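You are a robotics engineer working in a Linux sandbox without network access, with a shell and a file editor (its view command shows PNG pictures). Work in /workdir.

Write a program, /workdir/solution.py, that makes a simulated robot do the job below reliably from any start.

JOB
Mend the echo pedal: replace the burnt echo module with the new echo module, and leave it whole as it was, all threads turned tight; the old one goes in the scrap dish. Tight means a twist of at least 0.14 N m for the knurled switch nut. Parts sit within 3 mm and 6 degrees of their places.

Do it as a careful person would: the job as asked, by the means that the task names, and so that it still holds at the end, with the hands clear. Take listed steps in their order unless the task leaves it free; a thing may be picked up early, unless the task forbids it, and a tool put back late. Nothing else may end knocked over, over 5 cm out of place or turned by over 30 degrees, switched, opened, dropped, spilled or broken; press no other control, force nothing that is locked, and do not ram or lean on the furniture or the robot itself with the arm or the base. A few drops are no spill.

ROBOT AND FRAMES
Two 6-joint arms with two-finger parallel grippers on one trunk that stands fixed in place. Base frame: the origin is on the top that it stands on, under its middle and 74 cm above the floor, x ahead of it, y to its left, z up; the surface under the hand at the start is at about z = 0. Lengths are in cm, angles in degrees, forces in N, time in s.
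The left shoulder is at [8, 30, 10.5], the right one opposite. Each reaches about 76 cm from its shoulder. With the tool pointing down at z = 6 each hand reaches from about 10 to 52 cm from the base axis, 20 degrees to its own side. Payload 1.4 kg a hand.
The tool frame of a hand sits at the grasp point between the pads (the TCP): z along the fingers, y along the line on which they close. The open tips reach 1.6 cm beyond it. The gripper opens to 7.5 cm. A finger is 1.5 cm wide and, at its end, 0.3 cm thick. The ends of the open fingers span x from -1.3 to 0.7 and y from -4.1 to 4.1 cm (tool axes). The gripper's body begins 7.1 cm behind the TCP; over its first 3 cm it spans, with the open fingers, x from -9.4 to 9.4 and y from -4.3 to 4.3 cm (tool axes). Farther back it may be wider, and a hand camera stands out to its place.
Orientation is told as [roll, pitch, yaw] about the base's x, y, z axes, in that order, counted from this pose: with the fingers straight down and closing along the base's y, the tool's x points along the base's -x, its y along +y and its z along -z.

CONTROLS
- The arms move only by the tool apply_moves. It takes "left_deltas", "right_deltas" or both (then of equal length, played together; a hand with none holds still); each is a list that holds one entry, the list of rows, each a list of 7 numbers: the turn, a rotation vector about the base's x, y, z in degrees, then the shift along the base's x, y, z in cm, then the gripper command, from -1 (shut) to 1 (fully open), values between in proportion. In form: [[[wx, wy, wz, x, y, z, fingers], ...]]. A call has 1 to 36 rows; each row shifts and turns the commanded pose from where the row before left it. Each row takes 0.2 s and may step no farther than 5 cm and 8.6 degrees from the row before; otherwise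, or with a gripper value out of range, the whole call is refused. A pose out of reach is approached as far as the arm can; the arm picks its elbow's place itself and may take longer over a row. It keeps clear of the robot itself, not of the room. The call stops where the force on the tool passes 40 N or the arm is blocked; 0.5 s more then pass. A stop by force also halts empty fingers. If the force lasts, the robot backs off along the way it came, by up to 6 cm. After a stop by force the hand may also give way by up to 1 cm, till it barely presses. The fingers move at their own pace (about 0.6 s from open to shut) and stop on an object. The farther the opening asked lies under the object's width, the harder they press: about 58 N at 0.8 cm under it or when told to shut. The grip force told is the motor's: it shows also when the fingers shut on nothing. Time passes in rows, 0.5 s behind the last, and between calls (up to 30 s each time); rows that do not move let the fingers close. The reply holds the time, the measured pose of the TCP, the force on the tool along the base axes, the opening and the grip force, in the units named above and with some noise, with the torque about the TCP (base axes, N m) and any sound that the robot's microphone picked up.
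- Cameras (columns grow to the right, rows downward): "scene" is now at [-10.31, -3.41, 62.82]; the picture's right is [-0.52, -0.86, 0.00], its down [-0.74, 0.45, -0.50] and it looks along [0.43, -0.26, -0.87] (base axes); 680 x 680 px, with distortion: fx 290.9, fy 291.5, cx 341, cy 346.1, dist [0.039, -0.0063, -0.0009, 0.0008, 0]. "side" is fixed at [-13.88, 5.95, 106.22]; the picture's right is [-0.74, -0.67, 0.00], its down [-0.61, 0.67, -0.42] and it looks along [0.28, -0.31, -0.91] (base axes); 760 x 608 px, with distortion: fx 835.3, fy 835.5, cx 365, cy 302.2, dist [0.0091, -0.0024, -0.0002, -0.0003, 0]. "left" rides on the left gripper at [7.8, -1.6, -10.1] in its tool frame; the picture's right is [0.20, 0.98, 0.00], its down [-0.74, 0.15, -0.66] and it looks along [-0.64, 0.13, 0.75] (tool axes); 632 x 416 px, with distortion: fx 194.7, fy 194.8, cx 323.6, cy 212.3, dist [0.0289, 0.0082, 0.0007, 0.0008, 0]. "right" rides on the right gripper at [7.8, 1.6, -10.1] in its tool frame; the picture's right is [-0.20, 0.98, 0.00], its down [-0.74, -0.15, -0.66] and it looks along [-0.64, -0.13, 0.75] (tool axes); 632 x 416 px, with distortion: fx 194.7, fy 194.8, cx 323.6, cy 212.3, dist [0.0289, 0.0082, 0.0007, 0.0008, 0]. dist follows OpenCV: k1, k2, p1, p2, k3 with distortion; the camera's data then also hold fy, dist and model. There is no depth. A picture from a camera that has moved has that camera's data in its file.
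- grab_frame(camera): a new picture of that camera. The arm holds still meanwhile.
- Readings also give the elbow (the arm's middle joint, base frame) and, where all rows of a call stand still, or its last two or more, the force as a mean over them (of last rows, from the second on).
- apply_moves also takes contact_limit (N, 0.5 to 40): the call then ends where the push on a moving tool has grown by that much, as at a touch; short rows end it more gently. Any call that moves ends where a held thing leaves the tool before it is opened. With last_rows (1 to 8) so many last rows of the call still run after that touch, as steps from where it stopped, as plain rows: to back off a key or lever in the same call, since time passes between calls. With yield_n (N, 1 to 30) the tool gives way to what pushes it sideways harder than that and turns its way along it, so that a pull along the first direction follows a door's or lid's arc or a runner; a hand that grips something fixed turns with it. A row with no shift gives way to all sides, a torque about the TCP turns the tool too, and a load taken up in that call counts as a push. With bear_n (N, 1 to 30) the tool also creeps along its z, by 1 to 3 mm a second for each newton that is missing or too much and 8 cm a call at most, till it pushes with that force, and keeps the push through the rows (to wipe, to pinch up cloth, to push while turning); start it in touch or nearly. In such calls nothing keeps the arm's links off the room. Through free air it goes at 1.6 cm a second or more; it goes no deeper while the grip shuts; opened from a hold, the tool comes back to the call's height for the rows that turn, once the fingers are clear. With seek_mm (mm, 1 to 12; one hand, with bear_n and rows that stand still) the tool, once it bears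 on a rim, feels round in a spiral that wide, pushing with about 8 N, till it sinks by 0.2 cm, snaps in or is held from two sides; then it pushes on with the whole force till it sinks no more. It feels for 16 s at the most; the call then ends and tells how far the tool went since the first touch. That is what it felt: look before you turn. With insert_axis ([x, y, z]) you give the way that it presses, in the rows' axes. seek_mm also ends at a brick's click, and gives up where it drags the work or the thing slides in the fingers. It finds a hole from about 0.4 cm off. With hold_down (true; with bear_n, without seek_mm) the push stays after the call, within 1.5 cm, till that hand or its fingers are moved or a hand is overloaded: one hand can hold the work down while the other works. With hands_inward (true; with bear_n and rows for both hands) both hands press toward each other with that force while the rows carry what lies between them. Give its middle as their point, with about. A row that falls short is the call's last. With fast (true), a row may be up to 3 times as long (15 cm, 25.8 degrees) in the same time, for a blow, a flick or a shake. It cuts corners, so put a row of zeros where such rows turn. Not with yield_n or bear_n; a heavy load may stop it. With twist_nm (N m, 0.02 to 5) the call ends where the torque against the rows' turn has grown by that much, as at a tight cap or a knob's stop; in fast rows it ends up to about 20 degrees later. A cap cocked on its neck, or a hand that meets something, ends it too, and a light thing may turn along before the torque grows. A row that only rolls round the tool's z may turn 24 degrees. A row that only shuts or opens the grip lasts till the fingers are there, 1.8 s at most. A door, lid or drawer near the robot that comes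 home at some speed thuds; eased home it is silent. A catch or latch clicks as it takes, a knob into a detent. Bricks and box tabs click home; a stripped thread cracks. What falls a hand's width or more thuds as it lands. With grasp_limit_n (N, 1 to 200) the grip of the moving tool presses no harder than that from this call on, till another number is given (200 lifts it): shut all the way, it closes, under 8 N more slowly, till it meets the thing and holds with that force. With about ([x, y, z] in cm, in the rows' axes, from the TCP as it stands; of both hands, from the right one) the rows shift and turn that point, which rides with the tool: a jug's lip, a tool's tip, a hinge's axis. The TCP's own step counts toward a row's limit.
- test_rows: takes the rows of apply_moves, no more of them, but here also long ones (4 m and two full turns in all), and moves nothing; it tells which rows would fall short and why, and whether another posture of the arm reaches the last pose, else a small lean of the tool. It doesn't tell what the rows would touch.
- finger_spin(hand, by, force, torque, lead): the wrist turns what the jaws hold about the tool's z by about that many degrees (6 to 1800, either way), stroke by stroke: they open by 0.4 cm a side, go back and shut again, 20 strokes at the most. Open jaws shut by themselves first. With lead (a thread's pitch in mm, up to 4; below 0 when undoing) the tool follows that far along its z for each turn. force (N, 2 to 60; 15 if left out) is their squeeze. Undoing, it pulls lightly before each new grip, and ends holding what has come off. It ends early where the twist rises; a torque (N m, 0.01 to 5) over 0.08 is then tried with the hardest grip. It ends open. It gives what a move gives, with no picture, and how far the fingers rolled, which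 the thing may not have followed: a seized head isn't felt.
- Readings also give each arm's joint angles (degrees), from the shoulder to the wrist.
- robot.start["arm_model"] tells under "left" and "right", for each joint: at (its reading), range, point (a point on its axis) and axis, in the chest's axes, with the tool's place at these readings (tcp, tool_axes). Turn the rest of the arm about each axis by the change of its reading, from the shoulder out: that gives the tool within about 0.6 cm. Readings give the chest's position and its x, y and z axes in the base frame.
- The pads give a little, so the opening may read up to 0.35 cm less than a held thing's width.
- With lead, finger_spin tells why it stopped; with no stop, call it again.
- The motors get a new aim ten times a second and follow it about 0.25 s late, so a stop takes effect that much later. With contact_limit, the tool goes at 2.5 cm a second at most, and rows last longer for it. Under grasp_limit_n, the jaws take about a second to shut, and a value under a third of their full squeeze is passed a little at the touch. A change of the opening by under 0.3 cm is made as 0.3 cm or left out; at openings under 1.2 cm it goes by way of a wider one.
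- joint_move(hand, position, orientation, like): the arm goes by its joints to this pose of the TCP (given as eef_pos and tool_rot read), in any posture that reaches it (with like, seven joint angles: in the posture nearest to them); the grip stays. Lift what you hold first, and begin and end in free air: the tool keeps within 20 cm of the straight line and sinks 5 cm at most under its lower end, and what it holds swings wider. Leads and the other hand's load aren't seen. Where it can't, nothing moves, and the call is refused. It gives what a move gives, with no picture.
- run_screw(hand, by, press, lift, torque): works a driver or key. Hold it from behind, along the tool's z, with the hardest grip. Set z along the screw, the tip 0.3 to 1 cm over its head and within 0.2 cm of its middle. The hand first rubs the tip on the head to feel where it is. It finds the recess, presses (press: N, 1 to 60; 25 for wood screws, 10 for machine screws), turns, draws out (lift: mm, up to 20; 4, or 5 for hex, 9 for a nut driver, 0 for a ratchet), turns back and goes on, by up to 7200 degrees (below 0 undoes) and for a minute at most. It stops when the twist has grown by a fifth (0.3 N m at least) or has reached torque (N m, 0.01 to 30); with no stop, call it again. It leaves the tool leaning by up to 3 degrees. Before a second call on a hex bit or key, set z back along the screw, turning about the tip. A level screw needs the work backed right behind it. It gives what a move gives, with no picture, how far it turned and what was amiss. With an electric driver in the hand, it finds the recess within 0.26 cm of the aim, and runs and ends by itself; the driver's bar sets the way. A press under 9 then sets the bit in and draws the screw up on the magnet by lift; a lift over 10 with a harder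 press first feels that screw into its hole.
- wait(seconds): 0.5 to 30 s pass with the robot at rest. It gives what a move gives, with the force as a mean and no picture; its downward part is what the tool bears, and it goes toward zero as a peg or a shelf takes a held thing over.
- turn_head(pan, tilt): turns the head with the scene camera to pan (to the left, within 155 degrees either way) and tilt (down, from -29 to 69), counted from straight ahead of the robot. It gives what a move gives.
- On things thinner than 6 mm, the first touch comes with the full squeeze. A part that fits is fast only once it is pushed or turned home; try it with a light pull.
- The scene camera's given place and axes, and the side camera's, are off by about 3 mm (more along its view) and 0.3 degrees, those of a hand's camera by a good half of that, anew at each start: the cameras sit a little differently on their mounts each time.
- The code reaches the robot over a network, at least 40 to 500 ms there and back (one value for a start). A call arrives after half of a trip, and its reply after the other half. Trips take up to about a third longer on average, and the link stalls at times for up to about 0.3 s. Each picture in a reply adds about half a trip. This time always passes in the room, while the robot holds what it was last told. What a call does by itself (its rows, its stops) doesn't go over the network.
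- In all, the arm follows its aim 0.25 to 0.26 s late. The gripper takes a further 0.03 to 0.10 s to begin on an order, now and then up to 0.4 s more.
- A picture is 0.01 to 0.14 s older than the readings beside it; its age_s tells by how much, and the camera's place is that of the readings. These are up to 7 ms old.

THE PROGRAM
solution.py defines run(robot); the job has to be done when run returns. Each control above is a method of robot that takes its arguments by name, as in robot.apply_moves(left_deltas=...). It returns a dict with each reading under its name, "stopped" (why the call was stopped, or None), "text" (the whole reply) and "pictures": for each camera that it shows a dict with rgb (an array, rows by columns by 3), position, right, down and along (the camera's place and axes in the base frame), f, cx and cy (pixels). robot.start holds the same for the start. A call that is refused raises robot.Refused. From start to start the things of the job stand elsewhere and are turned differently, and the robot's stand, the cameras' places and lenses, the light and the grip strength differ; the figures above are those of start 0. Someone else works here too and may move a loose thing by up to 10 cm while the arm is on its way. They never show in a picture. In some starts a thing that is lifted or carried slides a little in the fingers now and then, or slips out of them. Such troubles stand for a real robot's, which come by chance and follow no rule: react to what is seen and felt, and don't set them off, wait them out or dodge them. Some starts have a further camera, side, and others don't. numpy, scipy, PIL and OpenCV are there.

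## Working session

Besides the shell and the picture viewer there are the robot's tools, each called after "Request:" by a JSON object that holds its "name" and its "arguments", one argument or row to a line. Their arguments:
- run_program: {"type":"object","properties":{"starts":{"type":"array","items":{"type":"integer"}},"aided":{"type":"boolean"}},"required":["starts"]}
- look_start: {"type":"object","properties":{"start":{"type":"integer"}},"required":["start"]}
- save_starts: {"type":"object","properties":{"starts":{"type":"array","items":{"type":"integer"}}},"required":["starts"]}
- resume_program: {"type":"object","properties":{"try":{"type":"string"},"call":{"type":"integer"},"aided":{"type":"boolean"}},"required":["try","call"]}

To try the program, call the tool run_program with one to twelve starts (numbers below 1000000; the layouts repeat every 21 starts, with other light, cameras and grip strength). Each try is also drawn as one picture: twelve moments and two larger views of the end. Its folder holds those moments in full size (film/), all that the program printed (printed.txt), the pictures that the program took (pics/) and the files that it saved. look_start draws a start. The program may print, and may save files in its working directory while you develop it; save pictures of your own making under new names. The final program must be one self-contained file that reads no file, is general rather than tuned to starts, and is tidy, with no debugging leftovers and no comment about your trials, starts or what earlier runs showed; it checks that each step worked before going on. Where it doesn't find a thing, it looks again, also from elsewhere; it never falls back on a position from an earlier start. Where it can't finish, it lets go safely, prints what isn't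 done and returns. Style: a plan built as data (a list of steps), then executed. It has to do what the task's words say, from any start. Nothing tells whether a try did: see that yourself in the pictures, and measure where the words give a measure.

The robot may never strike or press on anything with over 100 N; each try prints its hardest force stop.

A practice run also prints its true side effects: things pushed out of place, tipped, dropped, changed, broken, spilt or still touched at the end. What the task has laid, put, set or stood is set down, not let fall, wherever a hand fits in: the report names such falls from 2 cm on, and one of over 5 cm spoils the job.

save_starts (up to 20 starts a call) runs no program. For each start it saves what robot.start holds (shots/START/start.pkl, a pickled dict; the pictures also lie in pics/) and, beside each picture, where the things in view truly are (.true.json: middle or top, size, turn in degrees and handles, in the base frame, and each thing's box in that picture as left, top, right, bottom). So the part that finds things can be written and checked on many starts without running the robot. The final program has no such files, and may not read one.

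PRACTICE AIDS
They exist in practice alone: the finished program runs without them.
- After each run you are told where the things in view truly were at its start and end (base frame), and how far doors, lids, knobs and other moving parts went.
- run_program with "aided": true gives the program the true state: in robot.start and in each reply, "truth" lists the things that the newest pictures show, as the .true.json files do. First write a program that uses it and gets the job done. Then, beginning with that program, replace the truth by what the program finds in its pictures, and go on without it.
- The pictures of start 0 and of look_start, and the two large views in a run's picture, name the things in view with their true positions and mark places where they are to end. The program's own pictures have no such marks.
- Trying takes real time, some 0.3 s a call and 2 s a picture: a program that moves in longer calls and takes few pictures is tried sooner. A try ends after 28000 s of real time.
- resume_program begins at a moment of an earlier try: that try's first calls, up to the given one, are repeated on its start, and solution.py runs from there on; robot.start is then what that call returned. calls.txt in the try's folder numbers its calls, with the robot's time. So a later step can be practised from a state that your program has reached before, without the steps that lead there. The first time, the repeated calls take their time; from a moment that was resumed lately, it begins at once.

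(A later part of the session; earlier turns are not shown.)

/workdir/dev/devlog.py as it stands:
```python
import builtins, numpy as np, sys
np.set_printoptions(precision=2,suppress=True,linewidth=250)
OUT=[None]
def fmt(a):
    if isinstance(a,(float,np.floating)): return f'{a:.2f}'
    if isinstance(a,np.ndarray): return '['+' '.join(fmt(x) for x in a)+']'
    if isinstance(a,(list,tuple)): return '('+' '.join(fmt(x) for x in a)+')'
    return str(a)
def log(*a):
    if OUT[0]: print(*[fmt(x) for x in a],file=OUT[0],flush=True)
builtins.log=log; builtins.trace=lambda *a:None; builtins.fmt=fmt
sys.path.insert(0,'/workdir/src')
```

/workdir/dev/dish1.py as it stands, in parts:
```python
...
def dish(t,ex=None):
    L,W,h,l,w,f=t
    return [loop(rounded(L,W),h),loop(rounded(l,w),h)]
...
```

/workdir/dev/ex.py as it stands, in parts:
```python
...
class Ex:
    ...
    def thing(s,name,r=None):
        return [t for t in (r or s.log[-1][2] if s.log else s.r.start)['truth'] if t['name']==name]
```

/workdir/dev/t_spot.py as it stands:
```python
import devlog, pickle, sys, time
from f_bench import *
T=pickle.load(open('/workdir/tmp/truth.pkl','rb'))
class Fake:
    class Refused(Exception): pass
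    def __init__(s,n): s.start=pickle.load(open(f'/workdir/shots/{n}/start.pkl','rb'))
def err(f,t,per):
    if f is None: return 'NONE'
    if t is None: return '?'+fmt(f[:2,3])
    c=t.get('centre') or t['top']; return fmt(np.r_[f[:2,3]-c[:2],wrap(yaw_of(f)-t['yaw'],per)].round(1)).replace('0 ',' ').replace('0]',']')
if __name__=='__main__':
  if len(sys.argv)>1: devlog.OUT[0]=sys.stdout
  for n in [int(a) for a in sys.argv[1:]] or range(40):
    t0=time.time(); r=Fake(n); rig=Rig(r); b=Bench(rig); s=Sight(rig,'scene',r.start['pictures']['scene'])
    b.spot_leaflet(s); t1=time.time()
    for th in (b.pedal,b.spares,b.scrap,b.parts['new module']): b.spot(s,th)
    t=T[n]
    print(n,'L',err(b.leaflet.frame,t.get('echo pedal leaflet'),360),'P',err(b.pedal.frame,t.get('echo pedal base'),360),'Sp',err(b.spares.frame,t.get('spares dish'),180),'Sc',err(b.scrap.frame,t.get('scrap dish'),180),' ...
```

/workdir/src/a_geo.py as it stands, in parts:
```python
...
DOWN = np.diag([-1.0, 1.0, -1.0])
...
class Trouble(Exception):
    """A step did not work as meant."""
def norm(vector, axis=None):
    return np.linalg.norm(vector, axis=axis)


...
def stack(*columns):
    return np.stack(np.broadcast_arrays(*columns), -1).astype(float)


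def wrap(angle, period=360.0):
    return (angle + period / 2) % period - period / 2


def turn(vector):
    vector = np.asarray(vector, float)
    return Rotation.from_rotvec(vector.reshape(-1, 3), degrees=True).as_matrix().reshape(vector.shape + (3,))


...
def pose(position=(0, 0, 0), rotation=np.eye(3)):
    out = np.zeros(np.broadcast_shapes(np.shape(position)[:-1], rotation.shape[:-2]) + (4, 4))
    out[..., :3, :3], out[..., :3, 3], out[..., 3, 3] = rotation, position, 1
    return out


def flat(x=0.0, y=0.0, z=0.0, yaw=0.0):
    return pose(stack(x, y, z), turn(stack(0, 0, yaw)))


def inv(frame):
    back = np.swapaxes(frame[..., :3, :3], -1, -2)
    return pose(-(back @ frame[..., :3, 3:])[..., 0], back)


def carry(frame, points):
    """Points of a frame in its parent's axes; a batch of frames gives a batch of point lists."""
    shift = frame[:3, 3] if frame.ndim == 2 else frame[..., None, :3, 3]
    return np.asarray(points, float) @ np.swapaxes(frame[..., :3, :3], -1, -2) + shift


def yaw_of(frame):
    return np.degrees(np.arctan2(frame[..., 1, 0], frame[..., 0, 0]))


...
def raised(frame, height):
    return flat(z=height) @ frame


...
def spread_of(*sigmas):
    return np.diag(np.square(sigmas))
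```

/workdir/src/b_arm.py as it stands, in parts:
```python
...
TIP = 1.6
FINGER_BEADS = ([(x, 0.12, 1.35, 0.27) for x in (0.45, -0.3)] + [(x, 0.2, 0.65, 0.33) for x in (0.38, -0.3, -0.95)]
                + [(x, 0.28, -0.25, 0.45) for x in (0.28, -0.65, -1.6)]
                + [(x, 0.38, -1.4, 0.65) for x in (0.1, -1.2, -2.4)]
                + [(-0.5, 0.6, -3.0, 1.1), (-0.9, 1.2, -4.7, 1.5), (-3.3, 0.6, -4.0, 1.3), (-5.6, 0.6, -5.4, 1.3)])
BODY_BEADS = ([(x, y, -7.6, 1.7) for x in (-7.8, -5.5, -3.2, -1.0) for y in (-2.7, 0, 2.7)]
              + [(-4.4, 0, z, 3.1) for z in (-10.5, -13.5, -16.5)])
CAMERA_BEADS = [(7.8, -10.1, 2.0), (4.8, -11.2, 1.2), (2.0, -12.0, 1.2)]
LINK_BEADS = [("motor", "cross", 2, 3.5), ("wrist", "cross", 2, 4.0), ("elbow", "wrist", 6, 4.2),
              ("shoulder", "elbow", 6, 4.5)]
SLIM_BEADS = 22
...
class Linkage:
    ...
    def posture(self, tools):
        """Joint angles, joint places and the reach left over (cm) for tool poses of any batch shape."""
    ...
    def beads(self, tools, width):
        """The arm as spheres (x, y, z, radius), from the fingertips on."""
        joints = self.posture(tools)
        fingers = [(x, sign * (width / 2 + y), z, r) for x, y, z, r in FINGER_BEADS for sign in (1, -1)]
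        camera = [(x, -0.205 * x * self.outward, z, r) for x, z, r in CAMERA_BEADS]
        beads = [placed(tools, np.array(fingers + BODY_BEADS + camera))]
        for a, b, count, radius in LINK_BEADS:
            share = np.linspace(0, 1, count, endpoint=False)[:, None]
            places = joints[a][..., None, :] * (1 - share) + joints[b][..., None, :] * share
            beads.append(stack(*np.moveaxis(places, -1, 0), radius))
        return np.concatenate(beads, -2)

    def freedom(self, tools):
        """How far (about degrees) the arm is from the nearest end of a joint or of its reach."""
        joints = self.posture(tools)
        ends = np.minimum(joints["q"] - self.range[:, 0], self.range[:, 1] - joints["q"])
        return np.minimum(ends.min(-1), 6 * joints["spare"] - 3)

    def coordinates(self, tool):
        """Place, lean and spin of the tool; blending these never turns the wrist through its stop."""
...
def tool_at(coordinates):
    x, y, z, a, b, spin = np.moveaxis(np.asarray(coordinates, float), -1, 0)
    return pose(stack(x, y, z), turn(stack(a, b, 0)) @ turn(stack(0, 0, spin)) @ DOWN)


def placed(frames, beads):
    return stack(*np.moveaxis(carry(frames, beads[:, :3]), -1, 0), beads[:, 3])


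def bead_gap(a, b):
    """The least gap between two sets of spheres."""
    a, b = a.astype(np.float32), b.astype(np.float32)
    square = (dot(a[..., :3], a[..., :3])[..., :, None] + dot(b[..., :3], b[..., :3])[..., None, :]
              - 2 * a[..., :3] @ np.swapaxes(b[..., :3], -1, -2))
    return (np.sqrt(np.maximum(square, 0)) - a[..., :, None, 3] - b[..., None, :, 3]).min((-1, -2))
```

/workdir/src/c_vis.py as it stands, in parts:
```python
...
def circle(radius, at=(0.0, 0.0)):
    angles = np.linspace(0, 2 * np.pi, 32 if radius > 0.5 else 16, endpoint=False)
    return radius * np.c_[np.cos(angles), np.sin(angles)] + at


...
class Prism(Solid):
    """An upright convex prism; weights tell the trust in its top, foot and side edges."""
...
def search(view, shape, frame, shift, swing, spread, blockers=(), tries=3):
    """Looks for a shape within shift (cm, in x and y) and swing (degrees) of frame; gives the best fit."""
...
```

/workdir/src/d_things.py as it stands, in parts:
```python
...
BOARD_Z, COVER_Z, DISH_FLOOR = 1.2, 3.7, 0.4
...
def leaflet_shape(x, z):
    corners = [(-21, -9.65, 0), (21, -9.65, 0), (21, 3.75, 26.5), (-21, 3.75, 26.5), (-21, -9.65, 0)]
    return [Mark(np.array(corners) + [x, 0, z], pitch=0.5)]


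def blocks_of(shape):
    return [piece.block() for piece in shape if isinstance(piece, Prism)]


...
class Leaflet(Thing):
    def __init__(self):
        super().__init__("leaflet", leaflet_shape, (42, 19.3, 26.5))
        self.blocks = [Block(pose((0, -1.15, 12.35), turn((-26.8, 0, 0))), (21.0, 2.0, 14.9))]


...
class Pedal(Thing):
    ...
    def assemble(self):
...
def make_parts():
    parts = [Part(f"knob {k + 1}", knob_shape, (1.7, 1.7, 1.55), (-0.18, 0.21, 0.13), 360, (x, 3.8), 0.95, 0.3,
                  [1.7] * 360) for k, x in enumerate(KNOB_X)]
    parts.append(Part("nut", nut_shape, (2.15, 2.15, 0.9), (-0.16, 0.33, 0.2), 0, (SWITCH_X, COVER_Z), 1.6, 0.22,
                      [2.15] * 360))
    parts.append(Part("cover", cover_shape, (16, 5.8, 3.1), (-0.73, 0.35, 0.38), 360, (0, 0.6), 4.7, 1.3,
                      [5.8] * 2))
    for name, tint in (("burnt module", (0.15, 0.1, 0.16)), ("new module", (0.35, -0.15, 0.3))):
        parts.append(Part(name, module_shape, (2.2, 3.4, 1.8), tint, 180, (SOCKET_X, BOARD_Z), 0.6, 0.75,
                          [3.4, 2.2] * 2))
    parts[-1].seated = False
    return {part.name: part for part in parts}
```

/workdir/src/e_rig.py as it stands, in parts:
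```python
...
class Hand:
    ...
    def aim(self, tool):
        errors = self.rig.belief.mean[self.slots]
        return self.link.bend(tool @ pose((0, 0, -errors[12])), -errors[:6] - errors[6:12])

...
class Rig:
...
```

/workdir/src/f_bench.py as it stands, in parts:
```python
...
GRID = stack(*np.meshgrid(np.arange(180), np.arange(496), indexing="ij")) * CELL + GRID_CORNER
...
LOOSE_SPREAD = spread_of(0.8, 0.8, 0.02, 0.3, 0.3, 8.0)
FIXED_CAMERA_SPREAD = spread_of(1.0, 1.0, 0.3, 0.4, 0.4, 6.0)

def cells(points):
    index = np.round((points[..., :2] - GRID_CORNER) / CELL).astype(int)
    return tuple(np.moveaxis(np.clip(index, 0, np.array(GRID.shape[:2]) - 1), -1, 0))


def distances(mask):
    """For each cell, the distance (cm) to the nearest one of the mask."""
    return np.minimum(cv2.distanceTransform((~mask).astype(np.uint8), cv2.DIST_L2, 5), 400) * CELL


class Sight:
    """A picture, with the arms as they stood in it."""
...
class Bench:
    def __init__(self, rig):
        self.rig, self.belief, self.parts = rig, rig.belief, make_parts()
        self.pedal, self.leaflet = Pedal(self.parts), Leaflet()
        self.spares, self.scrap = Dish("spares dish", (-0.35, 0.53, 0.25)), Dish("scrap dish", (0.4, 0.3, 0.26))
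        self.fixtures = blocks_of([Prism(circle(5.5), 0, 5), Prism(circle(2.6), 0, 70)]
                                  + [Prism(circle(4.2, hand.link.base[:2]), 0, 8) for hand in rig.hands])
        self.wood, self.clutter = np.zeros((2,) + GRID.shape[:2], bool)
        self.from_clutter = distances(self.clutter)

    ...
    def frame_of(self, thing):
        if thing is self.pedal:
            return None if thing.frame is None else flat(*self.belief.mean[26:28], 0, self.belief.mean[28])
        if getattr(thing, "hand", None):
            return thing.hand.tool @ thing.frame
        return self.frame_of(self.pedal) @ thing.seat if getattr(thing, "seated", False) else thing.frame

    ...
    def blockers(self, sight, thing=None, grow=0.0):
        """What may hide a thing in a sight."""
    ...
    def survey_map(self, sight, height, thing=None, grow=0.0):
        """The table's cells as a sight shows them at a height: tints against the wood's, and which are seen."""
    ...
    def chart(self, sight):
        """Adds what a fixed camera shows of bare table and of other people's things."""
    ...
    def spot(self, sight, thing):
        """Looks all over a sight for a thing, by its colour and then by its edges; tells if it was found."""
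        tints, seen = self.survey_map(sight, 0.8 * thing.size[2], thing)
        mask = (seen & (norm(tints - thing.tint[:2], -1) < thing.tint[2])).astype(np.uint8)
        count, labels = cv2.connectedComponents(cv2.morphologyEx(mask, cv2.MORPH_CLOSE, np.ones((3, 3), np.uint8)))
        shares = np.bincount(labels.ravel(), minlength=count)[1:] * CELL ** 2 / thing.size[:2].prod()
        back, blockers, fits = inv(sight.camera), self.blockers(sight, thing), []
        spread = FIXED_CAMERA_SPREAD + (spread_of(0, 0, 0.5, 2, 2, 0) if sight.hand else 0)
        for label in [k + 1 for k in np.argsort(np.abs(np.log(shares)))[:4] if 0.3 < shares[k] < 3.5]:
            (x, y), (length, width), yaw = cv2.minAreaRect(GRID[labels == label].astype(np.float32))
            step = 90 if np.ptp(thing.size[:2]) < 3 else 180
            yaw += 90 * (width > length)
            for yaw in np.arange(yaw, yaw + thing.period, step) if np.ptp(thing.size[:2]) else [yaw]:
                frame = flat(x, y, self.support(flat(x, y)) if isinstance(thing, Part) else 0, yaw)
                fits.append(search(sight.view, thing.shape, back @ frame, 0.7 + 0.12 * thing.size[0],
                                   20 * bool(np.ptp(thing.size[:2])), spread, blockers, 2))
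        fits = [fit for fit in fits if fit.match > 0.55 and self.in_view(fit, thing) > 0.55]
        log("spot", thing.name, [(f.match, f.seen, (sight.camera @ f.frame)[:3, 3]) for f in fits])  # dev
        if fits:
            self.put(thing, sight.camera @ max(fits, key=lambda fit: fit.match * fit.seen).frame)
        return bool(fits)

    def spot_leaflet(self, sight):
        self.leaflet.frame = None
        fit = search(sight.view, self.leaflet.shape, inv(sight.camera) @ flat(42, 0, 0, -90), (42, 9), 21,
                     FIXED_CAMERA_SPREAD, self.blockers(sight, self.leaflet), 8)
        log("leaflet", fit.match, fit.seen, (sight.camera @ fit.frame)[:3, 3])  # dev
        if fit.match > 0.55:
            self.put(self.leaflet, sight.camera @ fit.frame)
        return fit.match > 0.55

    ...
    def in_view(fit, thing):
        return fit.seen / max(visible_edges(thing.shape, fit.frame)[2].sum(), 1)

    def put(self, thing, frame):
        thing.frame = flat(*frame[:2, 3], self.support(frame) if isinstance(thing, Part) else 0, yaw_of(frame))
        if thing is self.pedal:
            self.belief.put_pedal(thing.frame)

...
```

```bash
cd /workdir/src; python - <<'EOF'
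s=open('d_things.py').read()
s=s.replace("3.75, 26.5","5.5, 26.5").replace("pose((0, -1.15, 12.35), turn((-26.8, 0, 0))), (21.0, 2.0, 14.9)","pose((0, -0.35, 12.25), turn((-29.8, 0, 0))), (21.0, 2.0, 15.3)")
open('d_things.py','w').write(s)
s=open('f_bench.py').read()
old=s[s.index("        fit = search(sight.view, self.leaflet.shape"):s.index('        log("leaflet"')]
s=s.replace(old,'''        back, blockers = inv(sight.camera), self.blockers(sight, self.leaflet)
        fits = [search(sight.view, self.leaflet.shape, back @ flat(42, y, 0, -90), (6, 8), 20,
                       FIXED_CAMERA_SPREAD, blockers) for y in range(-40, 41, 10)]
        fit = max(fits, key=lambda fit: fit.match * np.sqrt(fit.seen))
''')
s=s.replace("spread_of(1.0, 1.0, 0.3, 0.4, 0.4, 6.0)","spread_of(1.0, 1.0, 0.5, 0.5, 0.5, 6.0)")
open('f_bench.py','w').write(s)
EOF
cd ../dev; python t_spot.py | cut -c1-110; python t_spot.py 6 0 2 | cut -c1-250
```

```text
0 L ?[42.59 -12.96] P [-0.3 0.6 -0.2] Sp NONE Sc NONE M [-0.1 0.5 3.2] 3.3 0.6
1 L [1.0 -0.1 0.8] P [0.4 -0.1 -0.2] Sp NONE Sc NONE M [9.0 -47.9 -12.0] 3.1 0.6
2 L [0.4 0.8 -0.5] P [-0.2 0.3 0.4] Sp NONE Sc NONE M NONE 2.8 0.7
3 L [1.0 -0.1 0.1] P [0.3 -0.1 -0.2] Sp NONE Sc NONE M [-5.4 -50.1 18.3] 2.2 0.6
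4 L ?[44.33 -10.94] P [-0.1 0.5 -0.3] Sp NONE Sc NONE M NONE 3.1 0.6
5 L [0.4 0.2 0.5] P [-0.3 0.1 -0.3] Sp NONE Sc NONE M [-5.0 -50.4 2.3] 2.2 0.6
6 L [1.7 -0.2 0.1] P NONE Sp ?[18.11 18.38] Sc [1.3 -0.0 -0.2] M [1.1 0.3 0.5] 2.1 0.5
7 L [1.4 0.9 -0.0] P [0.7 0.5 -0.6] Sp NONE Sc NONE M NONE 2.9 0.7
8 L ?[42.67 -11.27] P [0.1 -0.1 0.2] Sp NONE Sc NONE M NONE 3.0 0.6
9 L [0.5 -0.9 0.0] P [-0.0 -0.3 -0.5] Sp [-0.1 -0.3 0.5] Sc NONE M [-0.1 -0.5 -1.9] 2.7 0.7
10 L ?[41.52 -21.94] P [0.3 0.1 -0.2] Sp NONE Sc NONE M NONE 3.0 0.7
11 L [0.3 0.5 -0.2] P [-0.4 0.4 0.3] Sp NONE Sc NONE M NONE 3.0 0.6
12 L ?[42.44 -6.16] P [-0.1 0.6 -0.2] Sp ?[15.62 18.18] Sc [0.1 0.8 -0.2] M [0.1 0.6 -0.4] 2.9 0.9
13 L ?[42.50 0.12] P [0.1 0.3 -0.2] Sp ?[19.58 20.42] Sc [0.4 0.2 -0.8] M [0.2 0.4 0.6] 3.0 1.1
14 L ?[43.25 -14.70] P [-0.5 0.2 -0.0] Sp NONE Sc NONE M NONE 3.2 0.5
15 L ?[44.57 -8.48] P [-0.1 0.5 -0.1] Sp NONE Sc NONE M [3.5 -46.8 -29.4] 3.3 0.7
16 L [0.6 0.1 0.0] P [-0.1 -0.3 0.2] Sp NONE Sc NONE M NONE 2.9 0.7
17 L ?[42.17 -11.44] P [-0.3 0.2 -0.6] Sp NONE Sc NONE M NONE 3.3 0.6
18 L ?[40.37 -5.58] P [-0.1 0.5 0.0] Sp NONE Sc NONE M NONE 3.2 0.7
19 L [1.2 0.5 0.5] P [0.4 -0.2 -0.2] Sp NONE Sc NONE M NONE 2.2 0.6
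20 L [0.9 0.2 -0.4] P [0.2 0.6 -0.2] Sp NONE Sc NONE M NONE 3.1 0.6
21 L ?[43.27 -13.16] P [0.2 0.5 -0.2] Sp ?[14.27 -2.65] Sc NONE M [0.3 0.4 3.7] 2.3 0.7
22 L [0.7 -0.2 -0.2] P [0.2 0.1 -0.4] Sp NONE Sc NONE M [9.0 -47.7 73.7] 3.3 0.6
23 L [0.9 0.8 -0.3] P [0.2 0.3 0.4] Sp NONE Sc NONE M NONE 3.4 0.9
24 L [0.2 0.1 0.0] P [-0.4 0.1 -0.5] Sp ?[18.45 -0.80] Sc NONE M NONE 2.6 0.8
25 L ?[44.15 -10.80] P [-0.2 0.6 -0.2] Sp NONE Sc NONE M [4.2 -41.7 22.4] 2.2 0.5
26 L [0.9 0.3 0.4] P [0.2 0.2 -0.6] Sp NONE Sc NONE M NONE 3.5 0.6
27 L [0.9 -5.1 0.4] P NONE Sp ?[16.32 17.95] Sc [-0.2 1.1 -1.9] M [-0.1 0.2 2.7] 2.6 0.7
28 L [0.4 0.5 0.4] P [-0.4 0.0 -0.2] Sp NONE Sc NONE M NONE 3.3 0.7
29 L ?[43.67 -11.68] P [0.0 0.1 0.1] Sp NONE Sc NONE M NONE 2.8 0.6
30 L [0.4 0.8 0.4] P [-0.3 0.1 -0.3] Sp [-0.2 0.3 0.4] Sc NONE M [-0.3 0.1 -1.8] 2.4 0.8
31 L ?[39.99 -21.77] P [-0.1 -0.0 0.5] Sp NONE Sc NONE M NONE 3.4 0.9
32 L [0.9 0.6 0.0] P [0.2 0.3 0.7] Sp NONE Sc NONE M NONE 2.3 0.5
33 L ?[42.59 -6.38] P [0.2 0.3 -0.3] Sp ?[15.59 17.70] Sc [0.6 -0.0 0.3] M [0.2 0.4 1.5] 3.2 1.1
34 L ?[42.46 0.27] P [-0.0 0.5 0.1] Sp ?[19.50 20.53] Sc [0.2 0.4 -1.1] M [0.1 0.5 0.6] 2.6 1.0
35 L ?[43.97 -14.96] P [0.1 0.1 -0.2] Sp NONE Sc NONE M NONE 2.3 0.6
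36 L ?[42.95 -8.11] P [0.1 -0.0 0.2] Sp NONE Sc NONE M NONE 2.8 0.5
37 L [0.8 -0.7 -0.1] P [0.2 -0.1 0.1] Sp NONE Sc NONE M NONE 3.1 0.6
38 L ?[42.71 -11.98] P [0.1 -0.3 -0.6] Sp NONE Sc NONE M [7.3 -45.8 -56.7] 3.0 0.7
39 L ?[40.77 -5.48] P [0.4 0.5 0.0] Sp NONE Sc NONE M NONE 2.5 0.7
leaflet 1.00 104.00 [44.34 -11.04 -0.07]
spot pedal ()
spot spares dish ((0.92 110.60 [18.11 18.38 -0.25]) (0.59 116.00 [18.68 19.20 -0.00]))
spot scrap dish ((0.98 153.80 [22.99 -32.82 -0.60]))
spot new module ((0.59 72.70 [16.91 17.93 0.38]) (0.91 72.40 [17.70 18.50 0.32]))
6 L [1.7 -0.2 0.1] P NONE Sp ?[18.11 18.38] Sc [1.3 -0.0 -0.2] M [1.1 0.3 0.5] 2.3 0.6
leaflet 0.97 148.00 [42.59 -12.96 -0.55]
spot pedal ((0.67 404.80 [22.78 -24.32 -0.10]) (0.92 406.50 [22.80 -24.33 -0.13]))
spot spares dish ()
spot scrap dish ()
spot new module ((0.99 51.80 [13.44 -2.47 -0.01]))
0 L ?[42.59 -12.96] P [-0.3 0.6 -0.2] Sp NONE Sc NONE M [-0.1 0.5 3.2] 3.0 0.6
leaflet 0.98 140.00 [41.65 4.81 -1.00]
spot pedal ((0.68 407.10 [19.60 12.26 -0.62]) (0.90 407.00 [19.58 12.25 -0.57]))
spot spares dish ()
spot scrap dish ()
spot new module ()
2 L [0.4 0.8 -0.5] P [-0.2 0.3 0.4] Sp NONE Sc NONE M NONE 2.9 0.7
```

```bash
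cd /workdir/dev; cat > t_col.py <<'EOF'
from t_spot import *
for n in range(0,40):
    r=Fake(n); rig=Rig(r); b=Bench(rig); s=Sight(rig,'scene',r.start['pictures']['scene']); t=T[n]; o=[]
    def stat(c,yaw,half,z,hole=0):
        ti,seen=b.survey_map(s,z); L=np.abs(carry(inv(flat(*c[:2],0,yaw)),stack(*np.moveaxis(GRID,-1,0),0))[...,:2])
        m=(L<half).all(-1)&(norm(L,-1)>=hole); k=m&seen
        return f'{k.sum()/m.sum():.1f} '+(fmt(np.median(ti[k],0))+fmt(np.percentile(norm(ti[k]-np.median(ti[k],0),-1),80)) if k.sum()>8 else '')
    m=t.get('new echo module'); sc=t.get('scrap dish'); p=t['echo pedal base']
    print(n,'Sp',m and stat(m['centre'],m['yaw'],(4.5,3.5),.8,2.8),'M',m and stat(m['centre'],m['yaw'],(.9,1.4),2.2),'Sc',sc and stat(sc.get('top') or sc['centre'],sc['yaw'],(4.5,3.5),.8),'P',stat(p['centre'],p['yaw'],(7.5,2.5),3.7))
EOF
python t_col.py | awk 'NR<=30'
```

```text
0 Sp 0.5 [-0.40 0.57]0.05 M 1.0 [0.16 0.02]0.19 Sc 0.2 [0.35 0.30]0.05 P 1.0 [-0.57 0.35]0.28
1 Sp 0.0 [-0.37 0.54]0.03 M 0.0  Sc 0.0 [0.31 0.30]0.02 P 1.0 [-0.73 0.36]0.36
2 Sp 0.5 [-0.35 0.52]0.15 M 0.3 [0.10 0.12]0.27 Sc 0.3 [0.44 0.25]0.04 P 1.0 [-0.68 0.33]0.33
3 Sp 0.4 [-0.39 0.56]0.02 M 0.0  Sc 0.2 [0.31 0.29]0.02 P 1.0 [-0.72 0.34]0.31
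4 Sp 0.0  M 0.0  Sc 0.0 [0.34 0.30]0.05 P 1.0 [-0.66 0.35]0.34
5 Sp 0.4 [-0.39 0.55]0.01 M 0.0  Sc 0.1 [0.31 0.28]0.01 P 1.0 [-0.65 0.33]0.32
6 Sp 0.7 [-0.36 0.54]0.26 M 1.0 [0.20 -0.05]0.28 Sc 0.9 [0.34 0.30]0.04 P 0.0 
7 Sp 0.0  M 0.0  Sc 0.0 [0.39 0.27]0.03 P 1.0 [-0.70 0.35]0.31
8 Sp 0.2 [-0.37 0.53]0.01 M 0.0  Sc 0.2 [0.31 0.29]0.06 P 0.9 [-0.78 0.35]0.35
9 Sp 0.6 [-0.35 0.52]0.10 M 1.0 [0.11 0.07]0.15 Sc 0.0 [0.43 0.27]0.03 P 1.0 [-0.63 0.35]0.27
10 Sp 0.3 [-0.40 0.58]0.02 M 0.0  Sc None P 1.0 [-0.65 0.36]0.28
11 Sp 0.1 [-0.35 0.52]0.09 M 0.0  Sc 0.0  P 1.0 [-0.71 0.34]0.31
12 Sp 0.9 [-0.37 0.55]0.03 M 1.0 [0.18 -0.05]0.20 Sc 1.0 [0.34 0.29]0.05 P 0.9 [-0.71 0.34]0.31
13 Sp 0.9 [-0.36 0.53]0.03 M 1.0 [0.17 -0.02]0.20 Sc 0.7 [0.34 0.29]0.04 P 0.8 [-0.72 0.34]0.34
14 Sp 0.3 [-0.39 0.56]0.02 M 0.0  Sc 0.4 [0.34 0.29]0.03 P 1.0 [-0.59 0.35]0.29
15 Sp 0.0  M 0.0  Sc 0.1 [0.32 0.30]0.04 P 1.0 [-0.78 0.35]0.39
16 Sp 0.0  M 0.0  Sc 0.2 [0.39 0.25]0.06 P 1.0 [-0.69 0.33]0.32
17 Sp 0.0  M 0.0  Sc 0.0 [0.28 0.26]0.03 P 1.0 [-0.66 0.32]0.32
18 Sp 0.1 [-0.38 0.55]0.01 M 0.0  Sc 0.4 [0.34 0.28]0.19 P 0.9 [-0.71 0.34]0.35
19 Sp 0.0  M 0.0  Sc 0.0  P 0.9 [-0.65 0.32]0.28
20 Sp 0.0  M 0.0  Sc 0.2 [0.32 0.29]0.20 P 1.0 [-0.53 0.35]0.27
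21 Sp 0.6 [-0.39 0.55]0.08 M 1.0 [0.18 -0.02]0.13 Sc 0.4 [0.34 0.29]0.04 P 1.0 [-0.57 0.34]0.26
22 Sp 0.1 [-0.38 0.55]0.02 M 0.0  Sc 0.0 [0.29 0.28]0.02 P 1.0 [-0.67 0.34]0.31
23 Sp 0.5 [-0.37 0.55]0.08 M 0.4 [0.23 -0.09]0.26 Sc 0.4 [0.44 0.27]0.05 P 1.0 [-0.75 0.35]0.35
24 Sp 0.4 [-0.40 0.55]0.02 M 0.0  Sc None P 1.0 [-0.64 0.32]0.32
25 Sp 0.0  M 0.0  Sc 0.0 [0.28 0.28]0.21 P 1.0 [-0.56 0.32]0.29
26 Sp 0.3 [-0.40 0.57]0.02 M 0.0  Sc 0.0 [0.35 0.31]0.03 P 1.0 [-0.78 0.36]0.40
27 Sp 1.0 [-0.37 0.55]0.03 M 1.0 [0.14 0.05]0.16 Sc 0.9 [0.33 0.28]0.04 P 0.0 
28 Sp 0.0  M 0.0  Sc 0.2 [0.36 0.26]0.03 P 1.0 [-0.72 0.33]0.36
29 Sp 0.3 [-0.38 0.55]0.02 M 0.0  Sc 0.2 [0.30 0.29]0.03 P 0.9 [-0.76 0.34]0.35
```

```bash
cd /workdir/src; python - <<'EOF'
s=open('f_bench.py').read()
s=s.replace("blocks_of([Prism(circle(5.5), 0, 5), Prism(circle(2.6), 0, 70)]","blocks_of([Prism(circle(5.5), 0, 4), Prism(circle(3.6), 0, 14)]")
s=s.replace("""        fits = [fit for fit in fits if fit.match > 0.55 and self.in_view(fit, thing) > 0.55]
""","""        top = stack(*np.meshgrid(*[np.linspace(-0.4, 0.4, 7)] * 2), 0).reshape(-1, 3) * thing.size
        fits = [fit for fit in fits if fit.match > 0.65 and self.in_view(fit, thing) > 0.55
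                and mask[cells(carry(sight.camera @ fit.frame, top))].mean() > 0.3]
""")
s=s.replace('(0.4, 0.3, 0.26)','(0.37, 0.29, 0.2)').replace('(-0.35, 0.53, 0.25)','(-0.37, 0.55, 0.22)')
open('f_bench.py','w').write(s)
s=open('d_things.py').read()
s=s.replace("(0, -0.35, 12.25), turn((-29.8, 0, 0))), (21.0, 2.0, 15.3)","(0, -0.9, 12.25), turn((-29.8, 0, 0))), (21.0, 2.0, 15.3)")
open('d_things.py','w').write(s)
EOF
cat > g_plan.py <<'EOF'
from f_bench import *

# ---------------------------------------------------------------- choosing poses and ways

IMPOSSIBLE = 30.0
PAD = 0.6
TIP_CORNERS = np.array([(x, y, TIP) for x in (0.7, -0.46) for y in (0.27, -0.27)])
CHANCE = np.random.default_rng(0)


def crowding(margin, scale):
    """A cost that fades as a margin grows, and is forbidding below zero."""
    return np.where(margin > 0, np.exp(-np.maximum(margin, 0) / scale), IMPOSSIBLE - 3 * margin / scale)


def minimise(cost, low, high, count=600, rounds=6):
    """The best of random tries within bounds, drawn ever closer round the good ones; and its cost."""
    low, high = np.array(low, float), np.array(high, float)
    tries = CHANCE.uniform(low, high, (2 * count, len(low)))
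    costs = cost(*tries.T)
    for k in range(rounds):
        best = np.argsort(costs)[:max(count // (8 << k), 4)]
        fresh = tries[CHANCE.choice(best, count // 2)]
        fresh = np.clip(fresh + CHANCE.normal(0, 0.1 * 0.65 ** k, fresh.shape) * (high - low), low, high)
        tries, costs = np.vstack([tries[best], fresh]), np.r_[costs[best], cost(*fresh.T)]
    return tries[np.argmin(costs)], costs.min()


def grasp_of(part, yaw, pitch, along=0.0):
    """The tool's pose in a part's axes, and the width that it shuts on."""
    choice = np.round(np.asarray(yaw) / 360 * len(part.spans)).astype(int) % len(part.spans)
    tool = pose(rotation=turn(stack(0, pitch, 0)) @ DOWN) @ pose((0, 0, PAD - TIP))
    height = part.pinch - carry(tool, TIP_CORNERS)[..., 2].min(-1)
    return flat(along, 0, height, choice * 360 / len(part.spans)) @ tool, part.spans[choice]


def fingertip_on(x, y, z, lean_x, lean_y, spin):
    """The pose at which the shut fingers touch a level surface at a point."""
    tool = tool_at(stack(0, 0, 0, lean_x, lean_y, spin))
    corners = carry(tool, TIP_CORNERS)
    middle = corners.mean(-2)
    return flat(x - middle[..., 0], y - middle[..., 1], z - corners[..., 2].min(-1)) @ tool


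def opening_for(part, span):
    return np.minimum(span + (1.7 if part.size[0] > 4 else 0.9), 7.5)


class Planner:
    def __init__(self, bench):
        self.bench, self.rig, self.pedal = bench, bench.rig, bench.pedal

    def strain(self, hand, tools, width, without=()):
        """A cost for the nearness of joint stops and of things at each of the poses."""
        room = self.bench.room(hand.link.beads(tools, width), without)
        return (2 * crowding(hand.link.freedom(hand.aim(tools)) - 4, 6)
                + crowding(room[..., :SLIM_BEADS].min(-1), 0.05) + 0.3 * np.exp(-room[..., :SLIM_BEADS].clip(0) / 0.15).sum(-1)
                + 2 * crowding(room[..., SLIM_BEADS:].min(-1) - 0.5, 0.7))

    def grasp_strain(self, hand, part, frames, yaw, pitch, along):
        grasp, span = grasp_of(part, yaw, pitch, along)
        cost = (pitch / 22) ** 2 + (along / 4) ** 2
        for frame in frames:
            cost = cost + self.strain(hand, frame @ grasp, opening_for(part, span), [part])
            cost = cost + crowding(hand.link.freedom(hand.aim(raised(frame @ grasp, 3 + part.clear))) - 4, 4)
        return cost

    def grasp(self, part, frames, upright=False):
        """The hand, grasp and span that suit a part at all of these frames, or None."""
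        reach, lean = max(part.size[0] / 2 - 4.5, 0), 0 if upright else 35
        options = [(*minimise(lambda *a: self.grasp_strain(hand, part, frames, *a), (-180, -lean, -reach),
                              (180, lean, reach), 200, 4), hand) for hand in self.rig.hands]
        choice, cost, hand = min(options, key=lambda option: option[1])
        log("grasp", part.name, hand.side, choice, cost)  # dev
        return (hand, *grasp_of(part, *choice)) if cost < IMPOSSIBLE else None

    def hold_strain(self, holder, tools, width, x, y, lean_x, lean_y, spin):
        """The same cost for a hand that holds the pedal down while the other passes through tools."""
        top = COVER_Z if self.bench.parts["cover"].seated else BOARD_Z
        hold = self.bench.frame_of(self.pedal) @ fingertip_on(x, y, top, lean_x, lean_y, spin)
        worker = self.rig.other(holder)
        own, read = holder.link.beads(hold, 0.0)[:, 18:], holder.link.beads(holder.aim(hold), 0.0)[:, 18:]
        apart = np.min([np.minimum(bead_gap(own, worker.link.beads(tool, width)[:, 10:]),
                                   bead_gap(read, worker.link.beads(worker.aim(tool), width)[:, 18:]))
                        for tool in tools], 0)
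        lean = np.hypot(lean_x, lean_y)
        return (self.strain(holder, raised(hold, 0.45), 0.3) + 4 * crowding(apart - 1.3, 0.7) + (lean / 35) ** 4
                + crowding(holder.link.freedom(holder.aim(raised(hold, 4))) - 4, 4) + (y / 2) ** 4), hold

    def pair(self, cost, low, high):
        """The worker and the numbers that suit a cost of both hands best."""
        low, high = [*low, -7.1, -1.9, -45, -45, -180], [*high, 7.1, 1.9, 45, 45, 180]
        for count in (600, 2000):
            options = [(*minimise(lambda *a: cost(hand, *a)[0], low, high, count, 8), hand) for hand in self.rig.hands]
            choice, value, hand = min(options, key=lambda option: option[1])
            log("pair", hand.side, choice, value)  # dev
            if value < IMPOSSIBLE:
                hold = cost(hand, *choice[:, None])[1][0]
                return hand, choice[:-5], inv(self.bench.frame_of(self.pedal)) @ hold
        raise Trouble("no way to bring both hands to the pedal")

    def pull(self, part):
        """The worker, its grasp and span, and the other hand's pose on the pedal, for pulling a part off."""
        frame, at = self.bench.frame_of(part), part.seat[0, 3]

        def cost(hand, yaw, pitch, x, y, *lean):
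            grasp, span = grasp_of(part, yaw, pitch)
            tools = [raised(frame @ grasp, height) for height in (0, 4)]
            strain, hold = self.hold_strain(self.rig.other(hand), tools, opening_for(part, span), x, y, *lean)
            lever = np.max([(8 - at) / (8 - x), (8 + at) / (8 + x), 2.8 / (2.8 - np.abs(y))], 0)
            return strain + self.grasp_strain(hand, part, [frame], yaw, pitch, 0.0) + 1.2 * lever ** 2, hold

        hand, choice, hold = self.pair(cost, (-180, -35), (180, 35))
        return hand, *grasp_of(part, *choice), hold

    def screwing(self, nut):
        """The worker, the least and most yaw of its strokes in the nut's seat, and the other hand's pose."""
        frame = self.bench.frame_of(self.pedal) @ nut.seat

        def cost(hand, middle, sweep, *holding):
            grasps = [grasp_of(nut, middle + share * sweep, 0 * middle) for share in (-0.5, -0.17, 0.17, 0.5)]
            tools, width = [frame @ grasp for grasp, _ in grasps], opening_for(nut, nut.spans[0])
            strain, hold = self.hold_strain(self.rig.other(hand), tools, width, *holding)
            rolls = [hand.link.posture(tool)["q"][:, 5] for tool in (tools[0], tools[-1])]
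            strain += np.max([self.strain(hand, raised(tool, 0.3), width, [nut]) for tool in tools], 0)
            return strain + IMPOSSIBLE * (np.abs(np.abs(rolls[1] - rolls[0]) - sweep) > 30) + 500 / sweep, hold

        hand, (middle, sweep), hold = self.pair(cost, (-180, 60), (180, 160))
        return hand, middle - sweep / 2, middle + sweep / 2, hold

    def free_room(self, part):
        """For each cell, the distance to the nearest place that is not known to be bare table."""
        points = stack(*np.moveaxis(GRID[::2, ::2], -1, 0), 0.5, 0)
        taken = self.bench.room(points, [part]) < 0.25
        wood = cv2.morphologyEx(self.bench.wood.astype(np.uint8), cv2.MORPH_CLOSE, np.ones((5, 5), np.uint8))
        return distances(taken.repeat(2, 0).repeat(2, 1) | (wood == 0))

    def place(self, hand, part, low, high, liking):
        """Where to set a held part down: liking gives the frames and own costs for x, y and yaw."""
        def cost(*numbers):
            frames, own = liking(*numbers)
            tools, width = frames @ inv(part.frame), opening_for(part, hand.width)
            lifted = crowding(hand.link.freedom(hand.aim(raised(tools, 4))) - 4, 4)
            return own + self.strain(hand, raised(tools, 0.1), width) + lifted

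        choice, value = minimise(cost, low, high)
        log("place", part.name, choice, value)  # dev
        return liking(*choice[:, None])[0][0] if value < IMPOSSIBLE else None

    def parking(self, hand, part, next_place):
        """A bare spot for a held part, near where it goes next."""
        free, reach = self.free_room(part), 1.0 if part.size[0] > 4 else 1.7
        tool_yaw = hand.link.coordinates(hand.tool)[5] - yaw_of(self.bench.frame_of(part))

        def liking(x, y, yaw):
            frames = flat(x, y, 0, yaw - tool_yaw)
            room = free[cells(carry(frames, part.beads[:, :3]))].min(-1) - 0.4
            own = 3 * crowding(room - reach, 0.8) + norm(frames[:, :2, 3] - next_place[:2, 3], 1) / 8
            return frames, own + (wrap(yaw - tool_yaw - yaw_of(next_place), part.period or 1) / 90) ** 2

        return self.place(hand, part, (7, -55, -180), (38, 55, 180), liking)

    def in_dish(self, hand, part, dish):
        def liking(x, y, yaw):
            return dish.frame @ flat(x, y, DISH_FLOOR, yaw), (x / 2) ** 2 + (y / 1.5) ** 2

        return self.place(hand, part, (-2.2, -1.2, -180), (2.2, 1.2, 180), liking)

    def route(self, hand, goal, width):
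        """Corners of a way through free air to a goal."""
        start, end = hand.link.coordinates(hand.tool), hand.link.coordinates(goal)
        other = self.rig.other(hand).beads()[10:]
        scale = np.array([1, 1, 1, 0.15, 0.15, 0.12])
        steps = int(np.clip(norm((end - start) * scale) / 2.5, 5, 22))

        def corners(height, x, y, share):
            first, last = (stack(*point[:2], np.maximum(point[2], height), *point[3:]) for point in (start, end))
            middle = (first + last) / 2 + stack(x, y, 0, *np.outer(end[3:] - start[3:], share))
            return np.stack(np.broadcast_arrays(start, first, middle, last, end), 1)

        def margins(points):
            tools = tool_at(points)
            beads = hand.beads(tools, width)
            return np.stack([self.bench.room(beads).min(-1), bead_gap(beads[..., 10:, :], other) / 2,
                             hand.link.freedom(hand.aim(tools)) / 4], -1)

        at_ends = margins(np.array([start, end]))

        def cost(*numbers):
            way = corners(*numbers)
            points = np.concatenate([np.linspace(way[:, k], way[:, k + 1], count + 1, axis=1)[:, 1:]
                                     for k, count in enumerate((2, steps, steps, 2))], 1)
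            wanted = np.minimum(*(margin + 0.15 * norm((points - point) * scale, -1)[..., None] - 0.15
                                  for margin, point in zip(at_ends, (start, end))))
            short = (np.minimum(wanted, 1.3) - margins(points)).max((1, 2)).clip(0)
            length = norm(np.diff(way, axis=1) * scale, -1).sum(1)
            return 40 * short + length / 30 + way[:, 2, 2] * (0.3 if hand.part else 0.02), short

        heights = np.arange(min(start[2], end[2]), 18.5, 1.0)
        numbers = stack(heights, 0, 0, 0)
        costs, short = cost(*numbers.T)
        choice = numbers[np.argmin(costs)]
        if short[np.argmin(costs)] > 0.1:
            detour, value = minimise(lambda *a: cost(*a)[0], (heights[0], -18, -18, -0.5), (18, 18, 18, 0.5), 60, 4)
            choice = detour if value < costs.min() else choice
        short = cost(*choice[:, None])[1][0]
        log("route", hand.side, choice, short)  # dev
        return tool_at(corners(*choice[:, None])[0, 1:]) if short < 0.6 else None
EOF
python - <<'EOF'
s=open('/workdir/src/b_arm.py').read()
old=s[s.index("        fingers = [(x, sign * (width / 2 + y)"):s.index("        for a, b, count, radius in LINK_BEADS")]
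s=s.replace(old,'''        fingers = np.array([(x, sign * y, z, r) for x, y, z, r in FINGER_BEADS for sign in (1, -1)])
        fingers = fingers + np.multiply.outer(width / 2, np.sign(fingers) * [0, 1, 0, 0])
        camera = [(x, -0.205 * x * self.outward, z, r) for x, z, r in CAMERA_BEADS]
        beads = [placed(tools, fingers), placed(tools, np.array(BODY_BEADS + camera))]
''')
s=s.replace("carry(frames, beads[:, :3]), -1, 0), beads[:, 3])","carry(frames, beads[..., :3]), -1, 0), beads[..., 3])")
open('/workdir/src/b_arm.py','w').write(s)
EOF
cat > /workdir/dev/t_plan.py <<'EOF'
from t_spot import *
from g_plan import *
def world(n):
    r=Fake(n); rig=Rig(r); b=Bench(rig); s=Sight(rig,'scene',r.start['pictures']['scene']); t=T[n]
    b.spot_leaflet(s); p=t['echo pedal base']; b.put(b.pedal,flat(*p['centre'][:2],0,p['yaw']))
    for k in (n%21,n%21+21):
        if k in T:
            m=T[k].get('new echo module'); sc=T[k].get('scrap dish')
            if m: b.put(b.spares,flat(*m['centre'][:2],0,m['yaw'])); b.put(b.parts['new module'],b.spares.frame)
            if sc: b.put(b.scrap,flat(*(sc.get('top') or sc['centre'])[:2],0,sc['yaw']))
    b.chart(s); return rig,b,Planner(b)
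if __name__=='__main__':
  for n in [int(a) for a in sys.argv[1:]] or range(21):
    rig,b,pl=world(n); P=b.parts; print(n,fmt(b.pedal.frame[:2,3]),fmt(yaw_of(b.pedal.frame))); devlog.OUT[0]=sys.stdout; t0=time.time()
    def tryit(f,*a):
        try: return f(*a)
        except Trouble as e: print('   TROUBLE',e)
    for k in (3,2,1):
        tryit(pl.pull,P[f'knob {k}']); P[f'knob {k}'].seated=False; b.pedal.assemble()
    tryit(pl.screwing,P['nut']); P['nut'].seated=False
    pl.grasp(P['cover'],[b.frame_of(P['cover'])]); P['cover'].seated=False; b.pedal.assemble()
    tryit(pl.pull,P['burnt module']); P['burnt module'].seated=False
    m=P['new module']
    if m.frame is not None: pl.grasp(m,[m.frame,b.frame_of(b.pedal)@m.seat])
    print('  time',round(time.time()-t0,1)); devlog.OUT[0]=None
EOF
cd /workdir/dev; python t_plan.py 8 0 9 16
```

```text
8 [24.30 -7.70] -77.00
pair left [111.89 21.08 2.35 -0.75 34.10 5.75 -135.83] 168.28
pair right [36.16 15.26 -1.28 -0.83 25.37 -28.97 -73.19] 168.41
   TROUBLE no way to bring both hands to the pedal
pair left [112.70 25.75 -0.61 -0.75 29.93 5.34 -130.19] 168.20
pair left [-95.00 8.60 0.82 0.97 -4.89 32.89 97.28] 167.86
   TROUBLE no way to bring both hands to the pedal
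pair left [120.43 23.08 -4.05 -0.53 31.22 11.41 -123.70] 167.48
pair left [113.01 17.80 -2.07 -0.56 7.71 28.51 71.11] 167.22
   TROUBLE no way to bring both hands to the pedal
pair right [133.09 159.52 -7.06 -1.25 2.49 -27.24 113.44] 166.95
pair right [135.67 160.00 -7.10 0.94 -14.08 -21.18 110.61] 166.72
   TROUBLE no way to bring both hands to the pedal
grasp cover right [-167.07 -2.01 0.02] 81.58
pair right [165.16 -26.40 -0.95 -1.02 30.64 -23.33 -99.76] 170.03
pair right [24.12 14.93 -0.94 -1.01 13.45 -22.00 -76.74] 167.83
   TROUBLE no way to bring both hands to the pedal
grasp new module right [-176.27 -6.16 0.00] 163.30
  time 27.9
0 [23.10 -24.90] -75.00
pair right [21.74 11.64 -3.64 1.29 -23.10 -28.51 58.84] 169.76
pair right [-19.98 5.57 -3.81 -1.36 1.94 -30.74 -82.51] 168.99
   TROUBLE no way to bring both hands to the pedal
pair left [-15.24 -33.25 1.12 -0.42 25.62 23.34 41.65] 169.84
pair right [20.59 18.61 -4.31 -0.87 17.79 -33.34 -91.26] 168.75
   TROUBLE no way to bring both hands to the pedal
pair left [19.01 -27.98 -1.82 0.65 10.45 33.21 61.02] 168.71
pair left [118.20 22.03 -1.65 0.80 10.01 26.13 70.54] 167.94
   TROUBLE no way to bring both hands to the pedal
pair right [43.30 155.18 -6.98 1.15 -9.33 -18.38 94.16] 166.55
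pair right [45.49 159.04 -7.10 1.16 -9.29 -21.60 92.61] 166.53
   TROUBLE no way to bring both hands to the pedal
grasp cover right [-101.29 -0.11 -0.05] 81.56
pair right [126.35 -9.37 -0.89 -1.02 10.51 -31.30 -109.49] 170.75
pair right [7.03 19.89 -0.99 -1.09 2.86 -31.27 -60.75] 168.79
   TROUBLE no way to bring both hands to the pedal
grasp new module right [164.65 -2.44 0.00] 163.07
  time 28.7
9 [16.40 13.50] -88.00
pair left [-47.50 -29.85 2.79 -0.92 23.71 27.70 -88.23] 169.89
pair left [111.55 21.78 1.88 -0.60 32.72 12.60 -126.71] 167.97
   TROUBLE no way to bring both hands to the pedal
pair left [171.03 20.78 1.08 -0.42 16.98 18.49 -99.75] 167.94
pair left [-92.76 15.02 0.71 0.95 -21.17 20.42 112.89] 167.61
   TROUBLE no way to bring both hands to the pedal
pair left [-96.62 22.50 -1.48 0.93 -14.97 20.56 113.27] 167.74
pair left [-180.00 18.48 -2.30 -0.77 17.00 22.12 -109.38] 167.11
   TROUBLE no way to bring both hands to the pedal
pair right [155.95 159.87 -7.10 -0.78 4.52 -22.57 107.90] 166.94
pair right [-169.78 160.00 -7.10 -0.45 2.95 -23.06 116.52] 166.96
   TROUBLE no way to bring both hands to the pedal
grasp cover left [47.12 -1.69 -0.00] 81.58
pair left [78.13 22.58 0.82 -1.05 33.03 11.14 -147.09] 171.12
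pair right [-168.40 -22.71 -1.26 -1.08 35.88 -16.88 -89.90] 170.65
   TROUBLE no way to bring both hands to the pedal
grasp new module left [19.70 -2.45 0.00] 163.25
  time 29.9
16 [21.70 16.00] -122.00
pair left [-170.90 14.04 2.48 -0.75 0.98 33.71 -80.54] 167.36
pair left [-180.00 20.83 2.27 -0.32 0.81 30.88 -75.05] 167.31
   TROUBLE no way to bring both hands to the pedal
pair left [92.49 -1.72 1.24 -0.90 6.43 31.70 -66.76] 167.51
pair left [-168.81 8.13 0.76 -0.96 11.23 26.52 -105.39] 166.83
   TROUBLE no way to bring both hands to the pedal
pair left [-153.57 12.57 -1.06 -1.01 7.81 25.33 -85.48] 166.82
pair left [-160.59 9.29 -2.01 -0.78 6.20 26.50 -96.53] 166.25
   TROUBLE no way to bring both hands to the pedal
pair right [-165.14 157.10 -6.43 1.29 7.02 -27.11 104.24] 167.74
pair right [-164.31 160.00 -7.10 1.07 5.14 -22.61 101.06] 167.39
   TROUBLE no way to bring both hands to the pedal
grasp cover left [46.53 -0.39 0.05] 81.51
pair left [-180.00 17.65 5.75 -1.52 8.85 26.92 -91.85] 171.34
pair left [-136.68 15.19 5.66 -1.47 15.02 28.06 -94.36] 171.10
   TROUBLE no way to bring both hands to the pedal
grasp new module left [159.78 3.38 0.00] 163.13
  time 28.7
```

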